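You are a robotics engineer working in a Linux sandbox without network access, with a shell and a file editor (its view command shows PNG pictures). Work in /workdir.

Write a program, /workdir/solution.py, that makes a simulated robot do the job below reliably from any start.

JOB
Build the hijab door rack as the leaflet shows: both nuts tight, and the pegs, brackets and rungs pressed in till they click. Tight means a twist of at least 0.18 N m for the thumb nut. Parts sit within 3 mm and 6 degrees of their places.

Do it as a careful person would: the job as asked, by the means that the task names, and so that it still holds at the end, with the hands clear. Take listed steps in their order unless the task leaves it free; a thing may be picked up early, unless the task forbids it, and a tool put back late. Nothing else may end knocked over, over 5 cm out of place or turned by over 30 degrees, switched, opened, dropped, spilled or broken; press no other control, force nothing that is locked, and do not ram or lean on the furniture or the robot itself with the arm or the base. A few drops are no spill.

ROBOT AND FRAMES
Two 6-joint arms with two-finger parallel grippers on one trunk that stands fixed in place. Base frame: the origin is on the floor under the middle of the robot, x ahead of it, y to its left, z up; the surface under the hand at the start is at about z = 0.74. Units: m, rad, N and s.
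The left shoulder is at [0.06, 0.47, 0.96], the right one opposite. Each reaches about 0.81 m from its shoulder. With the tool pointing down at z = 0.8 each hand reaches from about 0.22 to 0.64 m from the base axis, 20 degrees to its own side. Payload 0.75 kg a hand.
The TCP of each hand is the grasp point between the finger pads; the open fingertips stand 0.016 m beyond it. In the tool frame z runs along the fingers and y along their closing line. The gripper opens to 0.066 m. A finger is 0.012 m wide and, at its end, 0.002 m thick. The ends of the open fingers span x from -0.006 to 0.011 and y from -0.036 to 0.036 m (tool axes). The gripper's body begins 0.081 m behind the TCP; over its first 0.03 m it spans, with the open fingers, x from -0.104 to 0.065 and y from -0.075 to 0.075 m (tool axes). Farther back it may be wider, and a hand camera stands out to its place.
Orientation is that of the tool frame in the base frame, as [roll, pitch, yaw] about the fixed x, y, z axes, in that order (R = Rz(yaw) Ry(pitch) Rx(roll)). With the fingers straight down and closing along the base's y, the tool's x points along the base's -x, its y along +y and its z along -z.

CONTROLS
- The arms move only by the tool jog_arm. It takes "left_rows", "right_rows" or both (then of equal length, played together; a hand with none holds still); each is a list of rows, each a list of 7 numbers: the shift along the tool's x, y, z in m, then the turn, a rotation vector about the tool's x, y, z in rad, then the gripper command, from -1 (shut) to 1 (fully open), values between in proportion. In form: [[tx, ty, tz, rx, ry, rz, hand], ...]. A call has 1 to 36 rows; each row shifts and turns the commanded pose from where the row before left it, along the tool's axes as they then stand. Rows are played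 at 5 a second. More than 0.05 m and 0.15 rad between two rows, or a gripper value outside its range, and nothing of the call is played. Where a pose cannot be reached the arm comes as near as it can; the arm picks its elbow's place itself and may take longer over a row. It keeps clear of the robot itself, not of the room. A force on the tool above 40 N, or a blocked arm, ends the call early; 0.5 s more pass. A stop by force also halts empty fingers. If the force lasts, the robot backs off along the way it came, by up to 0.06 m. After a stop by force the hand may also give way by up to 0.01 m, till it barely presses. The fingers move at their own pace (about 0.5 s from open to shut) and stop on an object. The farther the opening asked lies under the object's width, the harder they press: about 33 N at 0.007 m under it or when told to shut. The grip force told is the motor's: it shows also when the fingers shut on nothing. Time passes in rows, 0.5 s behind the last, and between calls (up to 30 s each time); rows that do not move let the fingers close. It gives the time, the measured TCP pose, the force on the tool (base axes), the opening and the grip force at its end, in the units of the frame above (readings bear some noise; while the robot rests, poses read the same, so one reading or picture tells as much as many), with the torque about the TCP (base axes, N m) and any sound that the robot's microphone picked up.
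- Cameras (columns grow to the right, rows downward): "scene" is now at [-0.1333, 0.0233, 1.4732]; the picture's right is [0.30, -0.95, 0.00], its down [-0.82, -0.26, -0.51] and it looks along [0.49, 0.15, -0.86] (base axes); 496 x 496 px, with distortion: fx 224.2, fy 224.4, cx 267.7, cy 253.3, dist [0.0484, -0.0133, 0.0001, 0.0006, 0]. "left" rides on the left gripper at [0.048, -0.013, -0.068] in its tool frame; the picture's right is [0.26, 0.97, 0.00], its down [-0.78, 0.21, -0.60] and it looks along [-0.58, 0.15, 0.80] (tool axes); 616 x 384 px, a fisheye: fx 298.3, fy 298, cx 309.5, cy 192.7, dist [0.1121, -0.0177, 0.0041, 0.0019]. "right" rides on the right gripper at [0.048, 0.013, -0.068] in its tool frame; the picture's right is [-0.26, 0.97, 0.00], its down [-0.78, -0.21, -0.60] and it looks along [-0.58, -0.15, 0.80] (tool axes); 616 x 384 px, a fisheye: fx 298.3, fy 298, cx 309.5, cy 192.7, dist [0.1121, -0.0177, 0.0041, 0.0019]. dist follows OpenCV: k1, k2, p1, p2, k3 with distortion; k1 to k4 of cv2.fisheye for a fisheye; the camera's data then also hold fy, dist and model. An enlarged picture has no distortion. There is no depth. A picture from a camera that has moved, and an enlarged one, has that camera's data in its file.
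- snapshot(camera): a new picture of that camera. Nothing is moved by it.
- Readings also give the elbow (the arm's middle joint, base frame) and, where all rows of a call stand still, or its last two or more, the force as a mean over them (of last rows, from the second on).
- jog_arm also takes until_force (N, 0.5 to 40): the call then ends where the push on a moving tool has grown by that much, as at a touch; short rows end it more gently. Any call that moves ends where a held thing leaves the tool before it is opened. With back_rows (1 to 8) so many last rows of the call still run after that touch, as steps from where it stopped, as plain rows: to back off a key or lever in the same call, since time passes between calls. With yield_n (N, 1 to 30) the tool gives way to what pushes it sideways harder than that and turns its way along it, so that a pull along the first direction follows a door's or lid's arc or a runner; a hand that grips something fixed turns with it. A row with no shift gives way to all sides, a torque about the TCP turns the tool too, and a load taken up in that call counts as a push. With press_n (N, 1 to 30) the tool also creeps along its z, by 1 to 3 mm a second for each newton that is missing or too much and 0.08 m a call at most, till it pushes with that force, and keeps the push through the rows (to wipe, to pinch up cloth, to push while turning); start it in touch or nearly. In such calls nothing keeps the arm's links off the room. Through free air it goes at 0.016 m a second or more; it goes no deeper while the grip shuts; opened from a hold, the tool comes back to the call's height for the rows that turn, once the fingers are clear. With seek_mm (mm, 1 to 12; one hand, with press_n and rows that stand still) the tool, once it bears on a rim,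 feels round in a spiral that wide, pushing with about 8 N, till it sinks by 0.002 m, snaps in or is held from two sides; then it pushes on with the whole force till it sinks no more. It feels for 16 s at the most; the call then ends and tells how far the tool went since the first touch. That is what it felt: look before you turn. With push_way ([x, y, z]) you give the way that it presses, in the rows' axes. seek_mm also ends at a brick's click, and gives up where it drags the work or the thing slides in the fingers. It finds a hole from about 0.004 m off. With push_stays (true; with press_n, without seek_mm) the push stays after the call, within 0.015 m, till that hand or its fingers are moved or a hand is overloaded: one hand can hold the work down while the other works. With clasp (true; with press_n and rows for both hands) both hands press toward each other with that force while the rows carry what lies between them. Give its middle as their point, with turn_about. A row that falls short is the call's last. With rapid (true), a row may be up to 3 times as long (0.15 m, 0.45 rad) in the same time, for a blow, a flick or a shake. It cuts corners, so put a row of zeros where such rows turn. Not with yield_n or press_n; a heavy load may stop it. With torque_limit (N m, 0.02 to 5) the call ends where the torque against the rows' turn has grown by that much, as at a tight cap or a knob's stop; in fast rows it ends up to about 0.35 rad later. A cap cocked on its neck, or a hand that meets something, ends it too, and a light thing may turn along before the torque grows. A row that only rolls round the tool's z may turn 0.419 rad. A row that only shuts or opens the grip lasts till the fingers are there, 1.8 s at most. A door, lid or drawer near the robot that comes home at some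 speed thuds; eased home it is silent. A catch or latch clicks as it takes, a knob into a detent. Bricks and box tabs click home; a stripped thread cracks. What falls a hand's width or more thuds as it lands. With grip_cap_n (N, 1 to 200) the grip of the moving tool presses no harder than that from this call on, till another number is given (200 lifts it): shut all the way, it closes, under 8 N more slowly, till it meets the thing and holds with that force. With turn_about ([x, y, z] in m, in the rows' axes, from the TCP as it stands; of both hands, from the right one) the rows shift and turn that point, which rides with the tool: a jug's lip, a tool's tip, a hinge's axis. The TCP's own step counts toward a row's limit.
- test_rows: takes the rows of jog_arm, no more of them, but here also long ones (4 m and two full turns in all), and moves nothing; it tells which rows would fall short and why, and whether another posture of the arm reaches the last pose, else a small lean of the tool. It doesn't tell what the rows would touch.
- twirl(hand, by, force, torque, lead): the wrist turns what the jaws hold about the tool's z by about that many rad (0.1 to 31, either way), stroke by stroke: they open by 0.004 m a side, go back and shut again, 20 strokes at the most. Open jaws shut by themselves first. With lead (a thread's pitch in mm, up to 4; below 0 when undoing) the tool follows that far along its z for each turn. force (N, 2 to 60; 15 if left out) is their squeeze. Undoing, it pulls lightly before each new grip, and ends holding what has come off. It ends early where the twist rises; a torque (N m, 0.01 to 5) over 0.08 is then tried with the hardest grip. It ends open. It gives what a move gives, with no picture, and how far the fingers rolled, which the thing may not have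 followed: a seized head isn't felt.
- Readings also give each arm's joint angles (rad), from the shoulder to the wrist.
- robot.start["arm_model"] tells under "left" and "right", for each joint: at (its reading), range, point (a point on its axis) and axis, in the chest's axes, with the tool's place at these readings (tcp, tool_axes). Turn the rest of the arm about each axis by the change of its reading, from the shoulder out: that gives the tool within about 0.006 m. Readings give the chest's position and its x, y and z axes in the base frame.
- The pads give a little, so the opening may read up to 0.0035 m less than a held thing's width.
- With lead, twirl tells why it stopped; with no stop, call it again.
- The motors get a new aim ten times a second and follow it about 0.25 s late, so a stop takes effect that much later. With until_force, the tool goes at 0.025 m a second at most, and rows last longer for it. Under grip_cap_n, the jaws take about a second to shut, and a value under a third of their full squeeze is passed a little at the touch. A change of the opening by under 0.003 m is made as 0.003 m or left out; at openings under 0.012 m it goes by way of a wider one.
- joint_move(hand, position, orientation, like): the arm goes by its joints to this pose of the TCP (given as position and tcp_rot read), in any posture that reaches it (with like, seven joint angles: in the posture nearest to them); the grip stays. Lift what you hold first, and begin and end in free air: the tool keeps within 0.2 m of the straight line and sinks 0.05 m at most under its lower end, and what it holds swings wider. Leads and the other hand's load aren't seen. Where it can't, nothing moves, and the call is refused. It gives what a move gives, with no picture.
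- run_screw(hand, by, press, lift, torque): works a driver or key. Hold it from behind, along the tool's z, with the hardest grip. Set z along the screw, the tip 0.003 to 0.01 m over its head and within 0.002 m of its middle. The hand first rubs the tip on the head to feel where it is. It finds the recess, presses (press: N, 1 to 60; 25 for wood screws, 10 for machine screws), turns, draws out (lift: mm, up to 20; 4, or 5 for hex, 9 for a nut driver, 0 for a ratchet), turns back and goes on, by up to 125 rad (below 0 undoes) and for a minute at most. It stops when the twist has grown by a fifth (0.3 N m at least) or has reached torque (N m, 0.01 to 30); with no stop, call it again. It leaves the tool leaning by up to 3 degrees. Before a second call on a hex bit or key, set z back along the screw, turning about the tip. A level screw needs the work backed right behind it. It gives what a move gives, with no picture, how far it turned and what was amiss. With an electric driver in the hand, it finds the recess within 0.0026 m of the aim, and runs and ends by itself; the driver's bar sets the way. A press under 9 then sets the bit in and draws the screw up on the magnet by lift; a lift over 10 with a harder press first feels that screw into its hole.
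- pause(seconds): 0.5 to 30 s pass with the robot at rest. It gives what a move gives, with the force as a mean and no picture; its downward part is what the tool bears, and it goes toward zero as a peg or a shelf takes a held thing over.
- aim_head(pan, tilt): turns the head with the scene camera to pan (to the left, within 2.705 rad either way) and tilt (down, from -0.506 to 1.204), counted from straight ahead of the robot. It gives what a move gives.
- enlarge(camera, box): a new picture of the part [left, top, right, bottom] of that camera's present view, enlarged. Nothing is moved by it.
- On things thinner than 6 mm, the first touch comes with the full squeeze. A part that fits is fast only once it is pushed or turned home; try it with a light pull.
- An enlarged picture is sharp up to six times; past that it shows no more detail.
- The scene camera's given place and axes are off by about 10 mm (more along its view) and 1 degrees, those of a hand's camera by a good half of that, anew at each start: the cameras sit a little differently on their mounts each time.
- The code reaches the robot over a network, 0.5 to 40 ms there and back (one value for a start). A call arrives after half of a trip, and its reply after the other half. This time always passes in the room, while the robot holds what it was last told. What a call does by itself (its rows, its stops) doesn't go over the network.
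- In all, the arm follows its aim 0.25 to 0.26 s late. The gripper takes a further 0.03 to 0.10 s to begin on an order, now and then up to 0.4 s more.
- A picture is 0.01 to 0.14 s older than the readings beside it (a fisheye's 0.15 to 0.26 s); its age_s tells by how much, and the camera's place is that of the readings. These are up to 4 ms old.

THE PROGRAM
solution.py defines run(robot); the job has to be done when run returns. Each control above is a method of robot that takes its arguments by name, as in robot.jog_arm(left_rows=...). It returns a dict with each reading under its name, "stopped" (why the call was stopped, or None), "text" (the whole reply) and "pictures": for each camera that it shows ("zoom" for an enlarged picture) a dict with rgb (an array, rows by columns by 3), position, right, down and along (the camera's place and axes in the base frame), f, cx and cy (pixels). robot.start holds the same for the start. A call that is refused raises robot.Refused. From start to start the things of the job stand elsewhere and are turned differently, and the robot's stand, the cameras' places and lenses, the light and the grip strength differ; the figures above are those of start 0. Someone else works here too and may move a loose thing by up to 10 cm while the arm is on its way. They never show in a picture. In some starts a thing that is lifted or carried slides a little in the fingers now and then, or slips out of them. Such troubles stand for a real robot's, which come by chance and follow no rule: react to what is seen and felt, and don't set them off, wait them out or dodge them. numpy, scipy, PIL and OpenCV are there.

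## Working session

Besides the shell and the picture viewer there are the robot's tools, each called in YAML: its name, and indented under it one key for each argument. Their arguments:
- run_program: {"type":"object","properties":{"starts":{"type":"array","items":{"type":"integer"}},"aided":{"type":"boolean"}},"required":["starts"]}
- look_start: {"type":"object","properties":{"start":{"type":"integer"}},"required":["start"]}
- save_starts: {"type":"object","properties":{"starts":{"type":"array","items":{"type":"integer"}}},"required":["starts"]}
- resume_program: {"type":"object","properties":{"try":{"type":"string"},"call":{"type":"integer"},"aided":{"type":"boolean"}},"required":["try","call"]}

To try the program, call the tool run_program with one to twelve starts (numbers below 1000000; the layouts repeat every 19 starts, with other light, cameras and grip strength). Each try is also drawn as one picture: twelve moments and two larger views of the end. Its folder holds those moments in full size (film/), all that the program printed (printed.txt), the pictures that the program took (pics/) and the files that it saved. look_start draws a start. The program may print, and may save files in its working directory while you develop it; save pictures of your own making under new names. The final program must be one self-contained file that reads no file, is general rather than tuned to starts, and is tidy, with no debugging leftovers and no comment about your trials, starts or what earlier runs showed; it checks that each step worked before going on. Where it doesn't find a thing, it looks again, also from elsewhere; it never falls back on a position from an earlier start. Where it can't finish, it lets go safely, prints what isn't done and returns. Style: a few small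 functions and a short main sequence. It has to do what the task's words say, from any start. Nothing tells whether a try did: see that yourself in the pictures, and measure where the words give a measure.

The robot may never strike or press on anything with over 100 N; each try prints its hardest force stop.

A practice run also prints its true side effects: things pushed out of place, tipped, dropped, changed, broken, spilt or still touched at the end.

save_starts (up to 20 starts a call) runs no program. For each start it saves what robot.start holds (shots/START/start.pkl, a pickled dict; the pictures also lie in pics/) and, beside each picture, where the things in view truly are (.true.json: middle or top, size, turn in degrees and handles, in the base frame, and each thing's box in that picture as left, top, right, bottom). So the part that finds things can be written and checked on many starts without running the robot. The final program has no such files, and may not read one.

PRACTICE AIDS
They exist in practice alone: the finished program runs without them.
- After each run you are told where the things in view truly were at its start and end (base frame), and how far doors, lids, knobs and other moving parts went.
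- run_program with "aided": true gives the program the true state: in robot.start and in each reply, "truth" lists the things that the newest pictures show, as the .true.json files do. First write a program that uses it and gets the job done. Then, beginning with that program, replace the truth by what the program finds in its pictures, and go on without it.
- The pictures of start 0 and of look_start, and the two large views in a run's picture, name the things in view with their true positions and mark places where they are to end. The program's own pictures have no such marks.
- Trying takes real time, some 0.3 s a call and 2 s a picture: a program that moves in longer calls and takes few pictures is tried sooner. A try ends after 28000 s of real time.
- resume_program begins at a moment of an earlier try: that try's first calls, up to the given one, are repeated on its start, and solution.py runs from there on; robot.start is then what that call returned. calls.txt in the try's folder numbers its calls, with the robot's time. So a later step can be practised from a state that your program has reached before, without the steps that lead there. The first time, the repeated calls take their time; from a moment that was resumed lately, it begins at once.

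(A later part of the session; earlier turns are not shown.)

```bash
cd /workdir && cat src/a_core.py src/b_parts.py
```

```text
from collections import namedtuple
from contextlib import suppress
from functools import lru_cache
from operator import itemgetter

import cv2
import numpy as np
from scipy.optimize import least_squares
from scipy.spatial import ConvexHull, cKDTree
from scipy.spatial.transform import Rotation

MM, DEG = 0.001, np.pi / 180
MATCH = itemgetter(1)


# ---------------------------------------------------------------- poses

def pose(position=(0, 0, 0), turn=(0, 0, 0)):
    """A 4 x 4 pose from a position and a rotation vector or matrix."""
    T = np.eye(4)
    T[:3, :3] = turn if np.ndim(turn) == 2 else cv2.Rodrigues(np.array(turn, float))[0]
    T[:3, 3] = position
    return T


def shift(x=0.0, y=0.0, z=0.0):
    return pose((x, y, z))


def spin(angle):
    return pose(turn=(0, 0, angle))


def pitch(angle):
    return pose(turn=(0, angle, 0))


def roll(angle):
    return pose(turn=(angle, 0, 0))


def up(T, height):
    return shift(z=height) @ T


def inv(T):
    return pose(-T[:3, :3].T @ T[:3, 3], T[:3, :3].T)


def apply(T, points):
    return np.asarray(points) @ T[:3, :3].T + T[:3, 3]


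def apart(points, A, B):
    """How far at most these points lie at pose A from where they lie at pose B."""
    return np.linalg.norm(apply(A, points) - apply(B, points), axis=1).max()


def rotvec(R):
    return Rotation.from_matrix(R).as_rotvec()


def twist(T):
    return np.r_[T[:3, 3], rotvec(T[:3, :3])]


def nudge(T, step):
    return T @ pose(step[:3], step[3:])


def heading(T):
    return np.arctan2(T[1, 0], T[0, 0])


def unit(v):
    return v / (np.linalg.norm(v, axis=-1, keepdims=True) + 1e-12)


def grid(xs, ys, z=0.0):
    return np.stack(np.meshgrid(xs, ys, [z], indexing='ij'), -1).reshape(-1, 3)


def wrap(angle, period=2 * np.pi):
    return (angle + period / 2) % period - period / 2


# ---------------------------------------------------------------- shapes

class Shape:
    """Edges (two ends and the normals of the two faces) and the convex solids that hide things."""

    def __init__(self, edges, solids):
        self.edges, self.solids = edges, solids

    def __add__(self, other):
        return Shape(np.concatenate([self.edges, other.edges]), self.solids + other.solids)

    def at(self, T):
        edges = self.edges @ T[:3, :3].T
        edges[:, :2] += T[:3, 3]
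        return Shape(edges, [solid.at(T) for solid in self.solids])

    def dots(self, spacing=5 * MM):
        """Points spread along all edges."""
        lines = [np.linspace(a, b, int(np.linalg.norm(b - a) / spacing) + 2) for a, b in self.edges[:, :2]]
        return np.unique(np.concatenate(lines).round(3), axis=0)

    def outline(self, eye):
        """Which edges show from the eye: silhouettes, and creases that face it."""
        a, b, n1, n2 = self.edges.transpose(1, 0, 2)
        sight = eye - (a + b) / 2
        front1, front2 = (sight * n1).sum(1) > 0, (sight * n2).sum(1) > 0
        return (front1 != front2) | (front1 & ((n1 * n2).sum(1) < 0.85))


class Solid:
    def __init__(self, corners, planes=None):
        self.corners = np.asarray(corners, float)
        if planes is None:
            planes = ConvexHull(self.corners).equations
            planes = planes[np.unique(planes.round(5), axis=0, return_index=True)[1]]
        self.planes = planes
        self.middle = self.corners.mean(0)
        self.radius = np.linalg.norm(self.corners - self.middle, axis=1).max()

    def at(self, T):
        return Solid(apply(T, self.corners), self.planes @ inv(T))

    def depth(self, points):
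        """How far the points lie outside (roughly; below zero inside)."""
        return (points @ self.planes[:, :3].T + self.planes[:, 3]).max(1)

    def hides(self, eye, points, margin):
        rays = points - eye
        along = np.clip(rays @ (self.middle - eye) / (rays * rays).sum(1), 0, 1)
        near = np.linalg.norm(eye + along[:, None] * rays - self.middle, axis=1) < self.radius + 2 * abs(margin)
        if near.any():
            slope = rays[near] @ self.planes[:, :3].T + 1e-12
            t = (margin - self.planes[:, :3] @ eye - self.planes[:, 3]) / slope
            near[near] = np.where(slope < 0, t, 0).max(1).clip(0) < np.where(slope > 0, t, 1).min(1).clip(None, 1)
        return near


def loft(rings, hole=False):
    """The body through stacked rings of points (counter-clockwise), or such a hole."""
    a = np.array(rings, float)
    b = np.roll(a, -1, 1)
    sides = unit(np.cross(b[1:] - a[:-1], a[1:] - b[:-1])) * (-1 if hole else 1)
    cap = np.broadcast_to(unit(np.cross(a[0], b[0]).sum(0)), (1, *a[0].shape))
    faces = np.concatenate([-cap, sides, cap])
    around = np.stack([a, b, faces[:-1], faces[1:]], 2)
    upright = np.stack([a[:-1], a[1:], np.roll(sides, 1, 1), sides], 2)
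    if hole:
        return Shape(around[-1], [])
    edges = np.concatenate([around, upright]).reshape(-1, 4, 3)
    return Shape(edges, [Solid(np.concatenate(a[k:k + 2])) for k in range(len(a) - 1)])


def ring(outline, z):
    return np.c_[outline, np.full(len(outline), z)] * MM


def arc(x, y, radius, start=0, end=360, n=24):
    angles = np.linspace(start, end, n, endpoint=end - start < 360) * DEG
    return np.c_[x + radius * np.cos(angles), y + radius * np.sin(angles)]


def lathe(profile, x=0, y=0, n=24, hole=False):
    return loft([ring(arc(x, y, r, n=n), z) for r, z in profile], hole)


def block(x, y, levels):
    """A body of stacked rectangles, each given as half length, half width and height (mm)."""
    return loft([ring([(x - a, y - b), (x + a, y - b), (x + a, y + b), (x - a, y + b)], z) for a, b, z in levels])


def union(shapes):
    return sum(shapes[1:], shapes[0])


# ---------------------------------------------------------------- pictures

def disc(size):
    return cv2.getStructuringElement(cv2.MORPH_ELLIPSE, (size, size))


class View:
    """A picture with its lens and the camera's pose."""

    def __init__(self, picture, camera=None):
        self.rgb = np.asarray(picture['rgb'])
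        self.image = cv2.GaussianBlur(self.rgb.astype(np.float32), (0, 0), 0.6)
        self.focal = np.array([picture['f'], picture.get('fy', picture['f'])])
        self.middle = np.array([picture['cx'], picture['cy']])
        self.dist = np.array(picture.get('dist', np.zeros(4)))
        self.fisheye = picture.get('model') == 'fisheye'
        axes = Rotation.from_matrix(np.array([picture[k] for k in ('right', 'down', 'along')]).T)
        self.told = pose(picture['position'], axes.as_matrix())
        self.camera = self.told if camera is None else camera
        self.blinds, self.fields = [], {}
        self.picture = picture  # DEV

    def pixels(self, points):
        p = (points - self.camera[:3, 3]) @ self.camera[:3, :3]
        r = np.hypot(p[..., 0], p[..., 1]) + 1e-12
        t = np.arctan2(r, p[..., 2]) if self.fisheye else r / np.maximum(p[..., 2], 1e-6)
        k = self.dist if self.fisheye else (*self.dist[:2], 0, 0)
        t2 = np.minimum(t * t, 3)
        bent = t * (1 + t2 * (k[0] + t2 * (k[1] + t2 * (k[2] + t2 * k[3]))))
        return self.middle + self.focal * p[..., :2] * (bent / r)[..., None]

    def inside(self, uv, border=4):
        return ((uv > border) & (uv < np.array(self.rgb.shape[1::-1]) - 1 - border)).all(-1)

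    def samples(self, shape, T, spacing=3.0):
        """Points and directions (in the shape's axes) along those of its edges that show."""
        eye = apply(inv(T), self.camera[:3, 3])
        index = np.flatnonzero(shape.outline(eye))
        a, b = shape.edges[index, 0], shape.edges[index, 1]
        nearest = a + (b - a) * np.clip(((eye - a) * (b - a)).sum(1) / ((b - a) ** 2).sum(1), 0.25, 0.75)[:, None]
        sight = nearest - eye
        length = np.linalg.norm(np.cross(b - a, sight), axis=1) / (sight ** 2).sum(1) * self.focal[0]
        ends = np.cumsum(np.minimum(length, 600))
        marks = np.arange(spacing / 2, ends[-1], spacing)
        i = np.searchsorted(ends, marks)
        part = ((ends[i] - marks) / np.minimum(length[i], 600))[:, None]
        points = b[i] + (a[i] - b[i]) * part
        keep = self.inside(self.pixels(apply(T, points)))
        for solid in shape.solids:
            keep[keep] = ~solid.hides(eye, points[keep], -0.1 * MM)
        for solid, margin in self.blinds:
            keep[keep] = ~solid.hides(self.camera[:3, 3], apply(T, points[keep]), margin)
        return points[keep], unit(b - a)[i][keep]

    def normals(self, points, directions):
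        uv = self.pixels(points)
        along = unit(self.pixels(points + directions * 1e-5) - uv)
        return uv, along[:, ::-1] * [1, -1]

    def steps(self, uv, normals, reach):
        """Offsets and strengths of the steps in colour across each edge point."""
        offsets = np.arange(-reach - 1, reach + 1.01, 0.5)
        line = (uv[:, None] + offsets[:, None] * normals[:, None]).astype(np.float32)
        side = (normals[:, None, ::-1] * [1, -1]).astype(np.float32)
        profile = sum(cv2.remap(self.image, line + k * side, None, cv2.INTER_LINEAR,
                                borderMode=cv2.BORDER_REPLICATE) for k in (-1, 0, 1)) / 3
        slope = np.linalg.norm(profile[:, 2:] - profile[:, :-2], axis=2)
        left, mid, right = slope[:, :-2], slope[:, 1:-1], slope[:, 2:]
        peak = (mid >= left) & (mid > right)
        fine = 0.25 * (left - right) / np.minimum(left - 2 * mid + right, -1e-9)
        faint = 0.05 * (profile[:, 2:-2].mean(2) + 25)
        return offsets[2:-2] + np.where(peak, fine, 0), np.where(peak, mid ** 2 / (mid ** 2 + faint ** 2), 0)

    def field(self, slack):
        """For 12 directions, how strong an edge across that direction is within slack pixels."""
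        if slack not in self.fields:
            gx, gy = (cv2.Sobel(np.log(self.image + 25), -1, *d, scale=1 / 8) for d in ((1, 0), (0, 1)))
            xx, xy, yy = (cv2.GaussianBlur((a * b).sum(2), (0, 0), 1.0) for a, b in ((gx, gx), (gx, gy), (gy, gy)))
            power = np.hypot(xx - yy, 2 * xy)
            way, strength = np.arctan2(2 * xy, xx - yy), power / (power + 0.04 ** 2)
            maps = [strength * np.exp(4 * (np.cos(way - k * np.pi / 6) - 1)).astype(np.float32) for k in range(12)]
            self.fields[slack] = np.array([cv2.GaussianBlur(cv2.dilate(m, disc(2 * slack - 1)), (0, 0), slack / 2) for m in maps])
        return self.fields[slack]

    def lookup(self, maps, poses, points, layer=0, beyond=0.0):
        """The mean of a map over the points, for each of these poses of them."""
        uv = self.pixels(points @ poses[:, :3, :3].transpose(0, 2, 1) + poses[:, None, :3, 3])
        seen = self.inside(uv, 1)
        u, v = (np.round(uv) * seen[..., None]).astype(int).transpose(2, 0, 1)
        return np.where(seen, maps[layer, v, u], beyond).mean(1)

    def rate(self, shape, poses, slack, count=120):
        """How well the shape's edges lie on the picture's at each of these poses, all near the first."""
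        points, directions = self.samples(shape, poses[0], 2.0)
        if len(points) < 8:
            return np.zeros(len(poses))
        pick = np.linspace(0, len(points) - 1, min(count, len(points))).astype(int)
        _, normals = self.normals(apply(poses[0], points[pick]), directions[pick] @ poses[0, :3, :3].T)
        way = np.round(np.arctan2(normals[:, 1], normals[:, 0]) * 12 / np.pi).astype(int) % 12
        return self.lookup(self.field(slack), poses, points[pick], way, 0.2)


def scatter(spread, count):
    """Small moves, spread at random as widely as given; the first is no move."""
    steps = np.random.default_rng(0).normal(size=(count, 6)) * spread
    steps[0] = 0
    moves = np.tile(np.eye(4), (count, 1, 1))
    moves[:, :3, :3], moves[:, :3, 3] = Rotation.from_rotvec(steps[:, 3:]).as_matrix(), steps[:, :3]
    return moves


def fit(views, shape, T, spread, reaches=(6, 3, 1.5, 0.8), spacing=3.0, guess=None):
    """Slide the shape's edges onto those of the pictures, from T or a guess, and within about spread of T.

    Gives the pose, the share of the edges that found a match, and their number.
    """
    start, T, prior = T, T if guess is None else guess, np.diag(1 / np.square(spread))
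    for reach in reaches:
        rows = []
        for view in views:
            points, directions = view.samples(shape, T, spacing)
            if len(points):
                uv, normals = view.normals(apply(T, points), directions @ T[:3, :3].T)
                moved = [view.pixels(apply(nudge(T, e), points)) - uv for e in np.eye(6) * 1e-6]
                jacobian = np.stack([(m * normals).sum(1) for m in moved], 1) / 1e-6
                rows.append((jacobian, *view.steps(uv, normals, np.ceil(2 * reach + 1))))
        if not rows:
            return start, 0.0, 0
        J, offsets, strengths = (np.concatenate(part) for part in zip(*rows))
        step, drift = np.zeros(6), twist(inv(start) @ T)
        for _ in range(6):
            miss = offsets - (J @ step)[:, None]
            pull = strengths * np.exp(-0.5 * (miss / reach) ** 2)
            weight = pull.sum(1) / (pull.sum(1) + 0.25) / (2 * reach) ** 2
            residual = (pull * miss).sum(1) / (pull.sum(1) + 1e-9)
            step += np.linalg.solve(J.T * weight @ J + prior, J.T @ (weight * residual) - prior @ (drift + step))
        T = nudge(T, step)
    match = (strengths * np.exp(-0.5 * (offsets - (J @ step)[:, None]) ** 2)).max(1)
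    return T, float(match.mean()), len(match)


def locate(view, shape, T, pivot, spread, count=3000, tries=5):
    """The shape's pose and match, from many guesses round T; spread (mm, degrees) counts in the axes of pivot."""
    shape, spread = shape.at(inv(pivot) @ T), np.multiply(spread, np.repeat([MM, DEG], 3))
    guesses = pivot @ scatter(spread, count)
    guesses = guesses[np.argsort(-view.rate(shape, guesses, 7))[:tries]]
    fits = [fit([view], shape, pivot, spread, (7, 3.5, 1.5, 0.8), guess=guess) for guess in [pivot, *guesses]]
    S, match, seen = max(fits, key=lambda found: found[1] * min(found[2], 40))
    tries in (1, 2) and count < 900 or note('  locate', match, seen, mm(inv(pivot) @ S))  # DEV
    return S @ inv(pivot) @ T, match * min(seen / 40, 1)


# ---------------------------------------------------------------- the kit and the gripper (sizes in mm)

TABLE = 0.74
BAR = 14
STUDS = [(-150, 118), (150, 118)]
HOLES = [(x, 105) for x in range(-100, 101, 50)]
ROWS = (35, -30, -95)
TABS = [(x, y) for x in (-150, 150) for y in ROWS]
SOCKETS = [shift(k * 54 * MM, 0, 14 * MM) for k in range(-2, 3)]
OPEN, SLACK = 66 * MM, 14 * MM
TIP = np.array([3.4, 0, 15.8]) * MM


def frame_shape():
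    def bar(x, y, a, b, top, seam):
        body = block(x, y, [(a, b, 0.5), (a, b, top)])
        return Shape(body.edges[~seam(body.edges[:, :2].mean(1) / MM)], body.solids)
    return union([block(0, 110, [(164, 25, 0.5), (164, 25, BAR)]),
                  bar(0, -127.4, 137, 7.5, 13.8, lambda middle: abs(middle[:, 0]) > 100)]
                 + [bar(x, -25, 13, 110, 13.6, lambda middle: middle[:, 1] > 60) for x in (-150, 150)]
                 + [lathe([(5, 0), (5, BAR)], x, y, hole=True) for x, y in HOLES]
                 + [lathe([(3, BAR), (3, 28.5), (2.1, 30)], x, y) for x, y in STUDS]
                 + [lathe([(2.5, BAR), (2.5, 17.4), (1.6, 19)], x, y - 17) for x, y in STUDS]
                 + [block(x, y, [(3.8, 6.8, BAR), (3.8, 6.8, 20), (2.3, 5.3, 22)]) for x, y in TABS])


def plate_shape():
    outline = np.r_[arc(9, -30, 3, -90, 0, 5), arc(3, 24, 9, 0, 90, 7),
                    arc(-3, 24, 9, 90, 180, 7), arc(-9, -30, 3, 180, 270, 5)]
    holes = [lathe([(r, 0), (r, 4)], 0, y, hole=True) for y, r in ((-26, 2.9), (-9, 3.5), (20, 7.2))]
    return union([loft([ring(outline, 0), ring(outline, 4)])] + holes)


def bracket_shape():
    outline = np.r_[[(-13, 0), (13, 0), (13, 42), (9, 42), (6.2, 37.8)], arc(0, 32.3, 6.2, 0, -180, 9),
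                    [(-6.2, 37.8), (-9, 42), (-13, 42)]]
    body = loft([ring(outline, -8), ring(outline, 8)]).at(pose(turn=[[0, 0, 1], [1, 0, 0], [0, 1, 0]]))
    blocks = [block(0, y, [(8, b, 0), (8, b, z)]) for y, b, z in ((0, 13, 26.1), (-9.6, 3.4, 37.8), (9.6, 3.4, 37.8))]
    return Shape(body.edges, union(blocks).solids)


def rung_shape():
    end = [(6, 158), (9, 163.5), (9, 168.4), (6, 172)]
    return lathe([(r, -z) for r, z in end[::-1]] + end).at(pitch(np.pi / 2))


def rod_shape():
    """A rung without its knobs, which a camera that looks along it cannot place."""
    rung = rung_shape()
    return Shape(rung.edges[np.abs(rung.edges[:, 1, 0] - rung.edges[:, 0, 0]) > 0.1], rung.solids)


@lru_cache(64)
def finger_shape(gap):
    """Both fingers, in the tool's axes."""
    edges, solids = [], []
    for side in (-1, 1):
        def point(x, z, out=0.0):
            return np.array([x - 0.6 - 0.0035 * z, side * (gap / 2 / MM + out + (16 - z) * 0.1024 + x * 0.016), z]) * MM
        lines = [((9, 15.8), (-0.9, 15.8)), ((9, 15.8), (18.56, -35)), ((-0.9, 15.8), (-20.77, -40)),
                 ((2.65, -1.93), (9.89, -40)), ((2.65, -1.93), (-10.98, -40)), ((9, 15.8, 1.52), (17.6, -29.92, 17.91))]
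        edges += [[point(*a), point(*b), (1, 0, 0), (-1, 0, 0)] for a, b in lines]
        tip = [point(x, 15.7, out) for x in (9, -0.87) for out in (0, 1.4)]
        knee = [point(x, -32, out) for x in (18.1, -17.9) for out in (0, 19)]
        root = [point(x, z, out) for x, z in ((29, -42), (31, -80), (-26, -55), (-26, -80)) for out in (0, 30)]
        solids += [Solid(tip + knee), Solid(knee + root)]
    return Shape(np.array(edges, float), solids)


def nut_shape():
    return union([lathe([(8, 0), (8, 3)]), lathe([(14.25, 3), (14.25, 12)], n=12), lathe([(3.15, 0), (3.15, 12)], hole=True)])


def peg_shape():
    return lathe([(9, 0), (9, 2.5), (5.4, 8.3), (5.4, 32), (10.5, 36.8), (10.5, 45.8), (7, 50)]) + lathe([(4, -11), (4.7, -10), (4.7, 0)])


DOWN = pose(turn=np.diag([-1.0, 1.0, -1.0]))
BODY = union([block(0, 0, [(38, 75, -200), (38, 75, -81)]), block(-19.5, 0, [(84.5, 28, -200), (84.5, 28, -81)]),
              block(52, 0, [(14, 27, -85), (14, 27, -60)])])


def holds(points, yaws, leans, depth, across=3.4):
    """Tool poses that take a part at these points of it, so deep between the fingers (mm, degrees)."""
    return [shift(*np.multiply(point, MM)) @ spin(yaw * DEG) @ pitch(-lean * DEG) @ DOWN @ shift(-across * MM, 0, -depth * MM)
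            for point in points for yaw in yaws for lean in leans]


def turned(poses, step):
    return np.array([spin(angle * DEG) @ T for T in poses for angle in range(0, 360, step)])


def lying(turn, height):
    return shift(z=TABLE + height * MM) @ turn


class Kind:
    """A kind of part.

    tint: its colour against the table's.  rests: how it lies as laid out, and how it may after a fall.
    turns: what leaves it alike.  grips, thumbs: tool poses that hold it, and that press it in.
    lead: the point that enters first.  touch, loose: its height over its seat at the first touch, and once let go.
    close: the shape that a hand's camera goes by, if not the whole.
    """

    def __init__(self, name, shape, tint, rests, turns, grips=(), thumbs=(), lead=(0, 0, 0), touch=0, loose=0, close=None):
        self.name, self.shape, self.tint, self.rests, self.turns = name, shape, tint, rests, np.array(turns)
        self.lead, self.touch, self.loose, self.close = np.multiply(lead, MM), touch * MM, loose * MM, close or shape
        self.dots, self.hull = shape.dots(), Solid(np.concatenate([solid.corners for solid in shape.solids]))
        self.core = self.hull.middle + 0.55 * (self.dots[::len(self.dots) // 16] - self.hull.middle)
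        self.grips = [(grip, self.width(grip) + SLACK) for grip in grips]
        self.thumbs = [(thumb, 0.0) for thumb in thumbs]
        self.on_table = [rest for rest in rests if apply(rest, self.dots)[:, 2].min() < TABLE + MM]
        self.anyhow = self.on_table + [up(rest, BAR * MM) for rest in self.on_table] + [
            rest for rest in rests if apply(rest, self.dots)[:, 2].min() >= TABLE + MM]

    def width(self, grip):
        inside = apply(inv(grip), self.dots)
        return np.ptp(inside[(np.abs(inside[:, 0] - TIP[0]) < 10 * MM) & (inside[:, 2] < TIP[2]), 1])

    def middle(self, T):
        return apply(T, self.hull.middle)

    def centred(self, T, spot):
        """The pose T, slid along the table till the part's middle is over the spot."""
        return shift(*(spot - self.middle(T))[:2]) @ T

    def headings(self, rests, step):
        """These ways to lie, each turned every way that makes a difference, in steps of so many degrees."""
        alike = (self.turns[:, 2, 2] > 0).sum()
        return [spin(angle * DEG) @ rest for rest in rests
                for angle in range(0, 360 // alike if abs(rest[2, 2]) > 0.99 else 360, step)]


FRAME = frame_shape()
FRAME_DOTS = grid(np.arange(-0.162, 0.164, 0.004), np.arange(-0.132, 0.135, 0.004), 0.009)
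FRAME_DOTS = np.r_[FRAME.dots(), FRAME_DOTS[np.min([bar.depth(FRAME_DOTS) for bar in FRAME.solids], 0) < 0]]
UPRIGHT, HALF, ROUND = np.eye(4), turned([np.eye(4)], 180), turned([np.eye(4)], 30)
PLATE = Kind('plate', plate_shape(), (-0.17, -0.25), [lying(UPRIGHT, 13), lying(UPRIGHT, 0)],
             [UPRIGHT, shift(z=4 * MM) @ pitch(np.pi)], holds([(0, -7, 2)], (90, -90), (0, 10, 20, 30), 12.5),
             lead=(0, -9, 0), touch=16, loose=1.5)
NUT = Kind('nut', nut_shape(), (0.1, 0.83),
           [lying(UPRIGHT, 0), lying(roll(np.pi / 2) @ spin(15 * DEG), 13.8), lying(roll(np.pi), 12)],
           ROUND, holds([(0, 0, 7.5)], (15,), (*range(-40, 41, 10), -55, 55, -70, 70), 12.5)
           + holds([(0, 0, 6)], (15,), (-145, 145), 12.5), touch=12, loose=5.6)
PEG = Kind('peg', peg_shape(), (0.03, 0.1), [lying(UPRIGHT, 14), lying(roll(87.7 * DEG), 9)],
           ROUND, holds([(0, 0, 41)], (0,), (0, 10, 20, 30, 40, 50, 55, 60, -50, -55, -60), 11),
           holds([(0, 0, 50)], (0,), (0, 10, 20), 15.8), lead=(0, 0, -11), touch=11, loose=6)
BRACKET = Kind('bracket', bracket_shape(), (-0.12, -0.17),
               [lying(UPRIGHT, 0), lying(pitch(np.pi / 2), 8), lying(roll(np.pi / 2), 13)], HALF,
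               holds([(0, 0, 28)], (0,), range(-55, 56, 5), 11) + holds([(0, 0, 20)], (90,), range(-55, 56, 5), 11)
               + holds([(0, 0, 36)], (0,), (40, 45, 50), 12) + holds([(0, -10, 36)], (70, 90, 110), (35, 40, 45, 48, 51), 12),
               holds([(0, 0, 26.5)], (0,), range(0, 31, 5), 15.8), touch=8, loose=2)
RUNG = Kind('rung', rung_shape(), (0.31, 0.13), [lying(UPRIGHT, z) for z in (19, 9, 46.3)], HALF,
            holds([(x, 0, 0) for x in (0, -30, -60, -120)], (0,), range(0, 46, 5), 12),
            holds([(0, 0, 6)], (90,), (0, 10), 15.8), touch=12, close=rod_shape())
STRIP_BASE = block(0, 0, [(130, 18, 0.5), (130, 18, 14)])
STRIP = Kind('strip of pegs', union([STRIP_BASE] + [PEG.shape.at(T) for T in SOCKETS]), PEG.tint, [lying(UPRIGHT, 0)], HALF)
STEPS = [(kind, shift(*np.multiply(place, MM))) for kind, places in (
    (PLATE, [(x, y + 9, BAR) for x, y in STUDS]), (NUT, [(x, y, BAR + 4) for x, y in STUDS]),
    (PEG, [(x, y, BAR) for x, y in HOLES[::-1]]), (BRACKET, [(x, y, BAR) for x, y in TABS]),
    (RUNG, [(0, y, BAR + 32.3) for y in ROWS])) for place in places]
```

```bash
cd /workdir && cat src/c_arm.py
```

```text
# ---------------------------------------------------------------- an arm

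JOINTS = [0, 1, 3, 4, 5, 6]
SAG = np.array([[0, 0.25, -0.57, 0, 0, 0], [0, 2.7, 0, 1.8, 1.8, 0]]) * DEG
MARGIN = np.array([0.08, 0.005, 0.08, 0.08, 0.08, 0.08])
STIFFNESS = np.array([100, 280, 280, 25, 110, 10])
PLAY = np.array([[0.24, 0.2, 0.5, 0.17, 0.19, 0.38], [0, -1.05, 0, 0, 0, 0]]) * DEG


def difference(A, B):
    """The shift and the turn from pose A to pose B, in the base's axes."""
    return np.r_[B[:3, 3] - A[:3, 3], cv2.Rodrigues(B[:3, :3] @ A[:3, :3].T)[0].ravel()]


class Trouble(Exception):
    """A step went wrong, and may be tried again."""


class Blocked(Trouble):
    """The hand came down on something unforeseen."""


class Arm:
    """One arm. Poses are true ones: the readings' errors are learnt from pictures and taken out."""

    def __init__(self, robot, hand):
        self.robot, self.hand = robot, hand
        model, chest = robot.start['arm_model'][hand], np.array(robot.start['chest position'])
        self.rest, self.limits = np.array(model['at'])[JOINTS], np.array(model['range'])[JOINTS].T
        self.points, self.axes = np.array(model['point'])[JOINTS] + chest, unit(np.array(model['axis'])[JOINTS])
        self.screws = np.zeros((6, 4, 4))
        self.screws[:, :3, :3] = np.cross(np.eye(3), self.axes[:, None])
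        self.screws[:, :3, 3] = np.cross(self.points, self.axes)
        self.tip = pose(model['tcp'] + chest, Rotation.from_matrix(np.array(model['tool_axes']).T).as_matrix())
        self.errors, self.base, self.offsets, self.sights = np.zeros(12), np.eye(4), np.zeros(6), []
        self.opening, self.way, self.snaps = OPEN, np.zeros(6), 0
        self.read(robot.start)
        self.mount = inv(self.tool) @ View(robot.start['pictures'][hand]).told

    def chain(self, q):
        """The tool's pose as it reads at these joint angles, and its Jacobian."""
        T, points, axes = np.eye(4), [], []
        for screw, point, axis, angle in zip(self.screws, self.points, self.axes, q - self.rest):
            points.append(T[:3, :3] @ point + T[:3, 3])
            axes.append(T[:3, :3] @ axis)
            T = T + T @ screw @ (np.sin(angle) * np.eye(4) + (1 - np.cos(angle)) * screw)
        T = T @ self.tip
        return T, np.r_[np.cross(axes, T[:3, 3] - points).T, np.transpose(axes)]

    def unchain(self, goal, q):
        """Joint angles near q at which the tool reads as goal, or None."""
        for _ in range(40):
            T, J = self.chain(q)
            miss = difference(T, goal)
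            if np.abs(miss).max() < 1e-6:
                return q
            step = np.linalg.solve(J.T @ J + 1e-5 * np.eye(6), J.T @ miss)
            q = q + step * min(1, 0.5 / np.abs(step).max())
            q[2] = max(q[2], 0.1)

    def solve(self, T, near=None):
        """The joint readings that bring the tool to the true pose T, or None."""
        q = self.unchain(inv(self.base) @ T, self.rest if near is None else near + self.offsets)
        if q is not None:
            q = wrap(q - self.offsets)
            if ((q > self.limits[0] + MARGIN) & (q < self.limits[1] - MARGIN)).all():
                return q

    def strain(self, poses):
        """How awkward each of these tool poses is: far out, close in, leaning or turned away."""
        wrists = poses[:, :3, 3] - 0.2 * poses[:, :3, 2] - apply(self.base, self.points[1])
        out, far = np.linalg.norm(wrists[:, :2], axis=1), np.linalg.norm(wrists, axis=1)
        lean = np.arccos(np.clip(-poses[:, 2, 2], -1, 1))
        turned = wrap(np.arctan2(-poses[:, 1, 0], -poses[:, 0, 0]) - np.arctan2(wrists[:, 1], wrists[:, 0]))
        return (np.where(far > 0.596, np.inf, (np.maximum(far - 0.555, 0) / 0.02) ** 2) + (np.maximum(0.28 - out, 0) / 0.06) ** 2
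                + (lean / 0.4) ** 2 + (poses[:, 2, 1] / 0.25) ** 2 + (turned / 1.5) ** 2)

    def reaches(self, T):
        postures = [self.solve(up(T, height)) for height in (-0.005, 0.05)]
        return all(q is not None and q[4] > 0.3 for q in postures)

    def nearer(self, T):
        """T, drawn as far toward the shoulder as it takes to reach it."""
        poses = (pose((self.points[1] - T[:3, 3]) * (part, part, 0)) @ T for part in np.arange(0, 0.5, 0.02))
        return next((S for S in poses if self.strain(S[None])[0] < 12 and self.reaches(S)), T)

    def read(self, reply):
        self.reply = {key.replace(self.hand + '_', ''): value for key, value in reply.items()}
        told = pose(self.reply['position'], Rotation.from_euler('xyz', self.reply['tcp_rot']).as_matrix())
        rough = np.array(self.reply['joint angles'])[JOINTS]
        fine = self.unchain(told, rough)
        self.q = fine if fine is not None and np.abs(fine - rough).max() < 0.02 else rough
        self.gap = self.reply['finger_gap']

    def place(self, q):
        return self.base @ self.chain(q + self.offsets)[0]

    @property
    def tool(self):
        return self.place(self.q)

    @property
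    def goal(self):
        return self.place(self.plan)

    def call(self, control, **options):
        self.read(getattr(self.robot, control)(**options))
        self.snaps += 'snap' in self.reply['text'].partition('heard')[2]

    def jog(self, steps, **options):
        rows = [[*map(float, step), 2 * self.opening / OPEN - 1] for step in steps]
        self.call('jog_arm', **{self.hand + '_rows': rows}, **options)

    def aim(self, q):
        """The joint angles to ask for, so that the joints come to rest at q for all their sag and friction."""
        self.way = np.clip(0.8 * self.way + (q + self.bias - self.asked) / (0.3 * DEG), -1, 1)
        self.plan, self.asked, lever = q, q + self.bias, self.chain(q)[1][2]
        return self.asked + SAG[0] + SAG[1] * lever + (PLAY[0] + PLAY[1] * lever) * self.way

    def posture(self, T, near=None):
        q = self.solve(T, near)
        if q is None:
            raise Trouble(f'the {self.hand} arm cannot reach there')
        return q

    def travel(self, T):
        """Go through free air to T, by the joints."""
        self.asked, self.bias = self.q, np.zeros(6)
        self.lead = self.aim(self.posture(T))
        goal = self.chain(self.lead)[0]
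        self.call('joint_move', hand=self.hand, position=goal[:3, 3].tolist(),
                  orientation=Rotation.from_matrix(goal[:3, :3]).as_euler('xyz').tolist(),
                  like=np.insert(self.lead, 2, 0).tolist())
        self.go_on()

    def go_on(self):
        if self.reply['stopped']:
            raise Trouble(self.reply['stopped'])

    def follow(self, leads, **options):
        poses = [self.chain(self.lead)[0]]
        for q in leads:
            count = int(np.linalg.norm(difference(poses[-1], self.chain(q)[0]) / np.repeat([0.045, 0.135], 3))) + 1
            poses += [self.chain(between)[0] for between in np.linspace(self.lead, q, count + 1)[1:]]
            self.lead = q
        steps = [twist(inv(a) @ b) for a, b in zip(poses, poses[1:])]
        for k in range(0, len(steps), 36):
            self.jog(steps[k:k + 36], **options)
            self.go_on()

    def route(self, first, T, pace):
        """The postures on the straight way from the posture first to T, turning as the joints allow."""
        last, start = self.posture(T), self.place(first)[:3, 3]
        count = int(max(np.linalg.norm(T[:3, 3] - start) / pace, np.linalg.norm(last - first) / 0.09)) + 1
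        for part in np.arange(1, count + 1) / count:
            q = first + (last - first) * part
            yield self.posture(pose(start + (T[:3, 3] - start) * part, self.place(q)[:3, :3]), q)

    def line(self, *goals, pace=0.025):
        """Go straight from goal to goal."""
        routes, leads = [[self.plan]], []
        for T in goals:
            routes.append(list(self.route(routes[-1][-1], T, pace)))
        for T, route in zip(goals, routes[1:]):
            if np.linalg.norm((T - self.goal)[:3, 3]) > 0.05:
                self.bias = np.zeros(6)
            leads += [self.aim(q) for q in route]
        self.follow(leads)

    def rise(self, height):
        """Go straight up from wherever a touch has left the tool, and take up the reckoning again."""
        count = int(height / 0.015) + 1
        self.jog([[*self.tool[2, :3] * height / count, 0, 0, 0]] * count)
        self.travel(self.tool)

    def bear(self, forces, point):
        """Push with about these forces in turn at this point of the tool, as far down as it now is."""
        T, J = self.chain(self.q + self.offsets)
        lever = T[:3, :3] @ point
        rest = self.aim(self.posture(up(self.goal, -self.miss(point)[2]), self.plan))
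        self.follow([rest + J.T @ np.r_[force, np.cross(lever, force)] / STIFFNESS for force in forces])

    def press(self, travel):
        """Bear down on what the shut fingertips touch, harder and harder, till it snaps in."""
        floor, before = apply(self.tool, TIP)[2] - travel, self.snaps
        for force in range(8, 45, 5):
            self.bear([(0, 0, -force)] * 2, TIP)
            note('  press', force, self.reply['contact_force'], self.miss(TIP) / MM, apply(self.tool, TIP)[2] / MM)  # DEV
            astray = np.linalg.norm(self.miss(TIP)[:2]) > 4 * MM or apply(self.tool, TIP)[2] < floor
            if self.snaps > before or astray or np.linalg.norm(self.reply['contact_force']) > 34:
                break
        self.bear([(0, 0, 0)], TIP)

    def miss(self, point):
        return apply(self.goal, point) - apply(self.tool, point)

    def steer(self, point, drop=0.0):
        """Take out most of how far this point of the tool is off sideways, while going down by drop."""
        T, J = self.chain(self.q + self.offsets)
        ease = np.array([0.1, drop > 0, drop > 0, 2, 2, 0])
        sway = (J[:3] + np.cross(J[3:].T, T[:3, :3] @ point).T) * ease
        fix = self.miss(point) * [0.7, 0.7, 0]
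        fix /= max(1, np.linalg.norm(fix) / (2 * MM))
        self.bias = self.bias + ease * (sway.T @ np.linalg.solve(sway @ sway.T + 0.004 * np.eye(3), fix))
        self.line(up(self.goal, -drop))
        if self.reply['contact_force'][2] > 20:
            raise Blocked('the hand has met something')

    def land(self, T, point, tolerance, beyond=0.0):
        """Come down to T in small steps, with this point of the tool true sideways.

        The joints stick and jump when they turn round, so a poor approach is begun again from above.
        """
        for tries in range(4):
            self.bias = np.zeros(6)
            self.line(up(T, 0.026), up(T, 0.014))
            for _ in range(9):
                gap, aside = apply(self.tool, point)[2] - apply(T, point)[2], np.linalg.norm(self.miss(point)[:2])
                if gap < 4 * MM:
                    break
                self.steer(point, 3 * MM)
            note('  land', gap / MM, self.miss(point) / MM)  # DEV
            if aside < tolerance * (1 + tries / 5):
                break
        self.line(up(self.goal, -gap - beyond))

    def centre(self, T, point):
        """Go to T near by and stay there, with this point of the tool true sideways."""
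        self.line(T)
        self.relax()
        for _ in range(5):
            if np.linalg.norm(self.miss(point)[:2]) > MM:
                self.steer(point)

    def relax(self):
        """Take off the extra that the last move needed against friction, lest the joints creep on."""
        self.way = np.zeros(6)
        self.follow([self.aim(self.plan)])

    def wind(self, angle, **options):
        """Roll the hand about its own axis; above zero tightens."""
        count = int(abs(angle) / 0.41) + 1
        self.plan, self.asked, self.lead = (q - np.eye(6)[5] * angle for q in (self.plan, self.asked, self.lead))
        self.jog([np.eye(6)[5] * angle / count] * count + [np.zeros(6)] * 2, **options)
        self.go_on()

    def grip(self, opening):
        self.opening = opening
        self.jog([np.zeros(6)] * 2)
        self.go_on()

    def look(self):
        self.call('pause', seconds=0.5)
        view = View(self.robot.snapshot(camera=self.hand)['pictures'][self.hand], self.tool @ self.mount)
        view.blinds = [(solid.at(self.tool), MM) for solid in finger_shape(self.gap).solids]
        return view

    def find_mount(self, picture):
        """Where the camera truly sits on the hand, from the fingers' edges in its picture."""
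        T, match = locate(View(picture, self.mount), finger_shape(self.gap), np.eye(4), np.eye(4), [4] * 3 + [0.7] * 3)
        self.mount = inv(T) @ self.mount
        return match

    def mounted(self, errors):
        return pose(self.points[0] + errors[:3], errors[3:6]) @ pose(-self.points[0])

    def learn(self, camera):
        """Refit the joints' offsets, knowing where the camera now truly is."""
        self.sights.append((self.q, camera @ inv(self.mount)))
        scatter_ = np.repeat([MM, 0.3 * DEG], 3)
        spread = np.r_[0.015, 0.015, 0.003, [0.008] * 3, [0.06] * 6]

        def misses(x):
            base = self.mounted(x)
            return np.r_[np.ravel([difference(base @ self.chain(q + x[6:])[0], T) / scatter_
                                   for q, T in self.sights]), x / spread]
        x = least_squares(misses, self.errors, loss='soft_l1').x
        self.errors, self.base, self.offsets = x, self.mounted(x), x[6:]
        note('learn', x[:3] / MM, x[3:] / DEG, 'res', misses(x)[:-12].reshape(-1, 6).std(0))  # DEV
```

```bash
cd /workdir && cat src/d_find.py src/e_plan.py
```

```text
# ---------------------------------------------------------------- finding things with the head's camera

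TILES = [(0.21, 0.23), (0.52, 0.18), (-0.13, 0.22)]
NEAR, FAR, WALL = 0.22, 0.76, 0.66
FLAT = np.array([0.005, 0.005, 1e-4, 1e-3, 1e-3, 0.15])


def moved(T, offsets):
    poses = np.tile(T, (len(offsets), 1, 1))
    poses[:, :3, 3] += offsets
    return poses


def level(T):
    return shift(*T[:2, 3], TABLE) @ spin(heading(T))


def zoom(robot, scene, y, half):
    uv = scene.pixels(grid((NEAR, FAR), (y - half, y + half), TABLE))
    middle, size = (uv.max(0) + uv.min(0)) / 2, np.ptp(uv, axis=0).max() / 2
    return View(robot.enlarge(camera='scene', box=np.r_[middle - size, middle + size].tolist())['pictures']['zoom'])


def find_frame(views, spread):
    """The frame's pose; spread tells how far the pictures' own pose may be off in height and tilt."""
    spots = grid(np.arange(0.3, 0.62, 0.012), np.arange(0.05, 0.38, 0.012), TABLE)
    spots = spots[np.argsort(np.linalg.norm(spots - spots.mean(0), axis=1))]
    guesses = np.array([moved(spin(angle * DEG), spots) for angle in range(0, 360, 4)])
    scores = np.concatenate([views[0].rate(FRAME, poses, 9) for poses in guesses])
    guesses = guesses.reshape(-1, 4, 4)[np.argsort(-scores)[:16]]
    spread = [0.03, 0.03, *spread, 0.1]
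    T = max((fit(views[:1], FRAME, T, spread, (12, 6, 3, 1.5)) for T in guesses), key=MATCH)[0]
    T, match, _ = fit(views, FRAME, T, spread, (3, 1.5, 0.8))
    note('frame found', match, mm(T))  # DEV
    if match < 0.55:
        raise Trouble('the frame is not to be seen')
    return T


def add_tints(views):
    """Give each picture the hue of its pixels, counted from that of the table top."""
    for view in views:
        view.tints = -np.diff(np.log(view.image + 4), axis=2)
    uv = views[0].pixels(grid(np.arange(0.3, 0.65, 0.005), np.arange(0.05, 0.4, 0.005), TABLE))
    u, v = uv[views[0].inside(uv)].astype(int).T
    wood = np.median(views[0].tints[v, u], 0)
    for view in views:
        view.tints = view.tints - wood


def like(view, tint):
    width = 0.07 + 0.25 * np.linalg.norm(tint)
    return np.exp(-0.5 * (np.linalg.norm(view.tints - tint, axis=2) / width) ** 4)[None]


def wooden(view):
    return np.linalg.norm(view.tints - (0.03, 0.08), axis=2) < 0.16


def guess_parts(view, kind, rests, y, half):
    """The poses in one picture at which both colour and edges suggest such a part, with their scores."""
    colour, found = like(view, kind.tint), []
    steps = np.arange(-0.04, 0.04, 3.3 * MM if kind.hull.radius < 0.1 else 5 * MM)
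    offsets = grid(steps, steps)
    offsets = offsets[np.argsort(np.linalg.norm(offsets, axis=1))]
    for cell in grid(np.arange(NEAR + 0.04, FAR, 0.08), np.arange(y - half + 0.04, y + half, 0.08)):
        for rest in rests:
            poses = moved(kind.centred(rest, cell), offsets)
            shares = view.lookup(colour, poses, kind.core)
            if shares.max() > 0.5:
                poses, shares = poses[shares > 0.5], shares[shares > 0.5]
                scores = view.rate(kind.shape, poses, 3, 48) * np.sqrt(shares)
                found += [(scores[i], poses[i], view) for i in np.argsort(-scores)[:5]]
    return found


def judge(view, kind, T):
    """Fit a guess, and score it by its edges, its colour and the wood round it."""
    foot = shift(*kind.middle(T))
    S, match, _ = fit([view], kind.shape.at(inv(foot) @ T), foot, FLAT, (3, 1.5, 0.8), 2.0)
    T = S @ inv(foot) @ T
    mask = np.zeros(view.rgb.shape[:2], np.uint8)
    cv2.fillConvexPoly(mask, cv2.convexHull(view.pixels(apply(T, kind.dots)).round().astype(np.int32)), 1)
    round_it = cv2.dilate(mask, np.ones((13, 13))) > cv2.dilate(mask, np.ones((5, 5)))
    wood = max((wooden(view) & round_it).sum() / (round_it.sum() + 1), 0.3)
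    colour = view.lookup(like(view, kind.tint), T[None], kind.core)[0]
    return np.sqrt(match * view.rate(kind.shape, T[None], 1)[0] * colour * wood), T


def find_parts(views, kind, rests, count, taken):
    """Up to count parts of this kind that lie in one of these ways, and not where there are solids already."""
    rests = kind.headings(rests, int(np.clip(4 * MM / kind.hull.radius / DEG, 3, 15)))
    guesses = [guess for view, tile in zip(views, TILES) for guess in guess_parts(view, kind, rests, *tile)]
    tried, fits, parts = np.zeros((0, 3)), [], []
    for _, T, view in sorted(guesses, key=lambda guess: -guess[0]):
        crowd = (np.linalg.norm(tried - kind.middle(T), axis=1) < 12 * MM).sum()
        if len(fits) < 20 * count + 50 and crowd < 4 and is_free(kind, T, taken):
            tried = np.r_[tried, [kind.middle(T)]]
            fits.append(judge(view, kind, T))
    for score, T in sorted(fits, key=lambda found: -found[0]):
        if score > 0.25 and is_free(kind, T, taken + [kind.hull.at(S) for S in parts]):
            parts.append(T)
            if len(parts) < count + 2:  # DEV
                note('  part', kind.name, score, kind.middle(T) / MM, T[2, 2], heading(T) / DEG)  # DEV
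    return parts[:count]


def is_free(kind, T, solids):
    core = apply(T, kind.core)
    return all(solid.depth(core).min() > 0 for solid in solids)


def find_edge(view):
    """How far ahead the table's top begins."""
    light = view.image.sum(2)
    top = (wooden(view) & (light > 0.72 * np.median(light[wooden(view)]))).astype(float)[None]
    xs = np.arange(0.18, 0.34, 0.002)
    shares = view.lookup(top, moved(np.eye(4), grid(xs, [0])), grid([0], np.arange(0.08, 0.36, 0.01), TABLE))
    return xs[np.argmax(shares > 0.6)]


def find_clutter(views, known):
    """Points in the bulky things that are neither table nor known, taken to be as tall as they may be."""
    points = []
    for view, (y, half) in zip(views, TILES):
        strange = (np.linalg.norm(view.tints, axis=2) > 0.13).astype(np.uint8)
        bulky = cv2.morphologyEx(cv2.medianBlur(strange, 9), cv2.MORPH_OPEN, disc(33))
        column = grid(np.arange(NEAR + 0.08, FAR, 0.008), np.arange(y - half - 0.1, y + half, 0.008), TABLE)
        column = column[cKDTree(known[:, :2]).query(column[:, :2])[0] > 0.035]
        for _ in range(7):
            column = column[view.lookup(bulky[None], moved(np.eye(4), column), np.zeros((1, 3))) > 0]
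            points.append(column)
            column = column + (0, 0, 0.01)
    points = np.concatenate(points)
    wall = points[(points[:, 1] > WALL) & (points[:, 2] == TABLE)]
    return np.concatenate([points] + [wall + (0, 0, z) for z in np.arange(0.08, 0.25, 0.02)])


# ---------------------------------------------------------------- choosing a grasp

Choice = namedtuple('Choice', 'strain arm grip opening poses')


def is_clear(T, opening, dots):
    """Whether the gripper at T keeps off the table and off these points."""
    near = apply(inv(T), dots)
    return all(apply(T, solid.corners)[:, 2].min() > TABLE + low and solid.depth(near).min() > margin
               for solids, low, margin in ((BODY.solids, 10 * MM, 6 * MM), (finger_shape(opening).solids, -1.5 * MM, MM))
               for solid in solids)


def choose(arm, grips, stops, dots, least=40):
    """The easiest and best balanced grip that serves at each stop (a stack of poses to pick one from), or None."""
    options, best = [], None
    for grip, opening in grips:
        strains = [arm.strain(poses @ grip) + (grip[0, 3] / 0.08) ** 2 for poses in stops]
        options.append((sum(strain.min() for strain in strains), grip, opening, strains))
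    for bound, grip, opening, strains in sorted(options, key=lambda option: option[0]):
        if bound >= least:
            break
        total, chosen = 0, []
        for poses, strain in zip(stops, strains):
            usable = (i for i in np.argsort(strain) if total + strain[i] < least
                      and is_clear(poses[i] @ grip, opening, dots) and arm.reaches(poses[i] @ grip))
            i = next(usable, None)
            if i is None:
                break
            total, chosen = total + strain[i], chosen + [poses[i]]
        else:
            best, least = Choice(total, arm, grip, opening, chosen), total
    return best


def must(choice, name):
    if not choice:
        raise Trouble(f'the hand cannot get at the {name}')
    return choice
```

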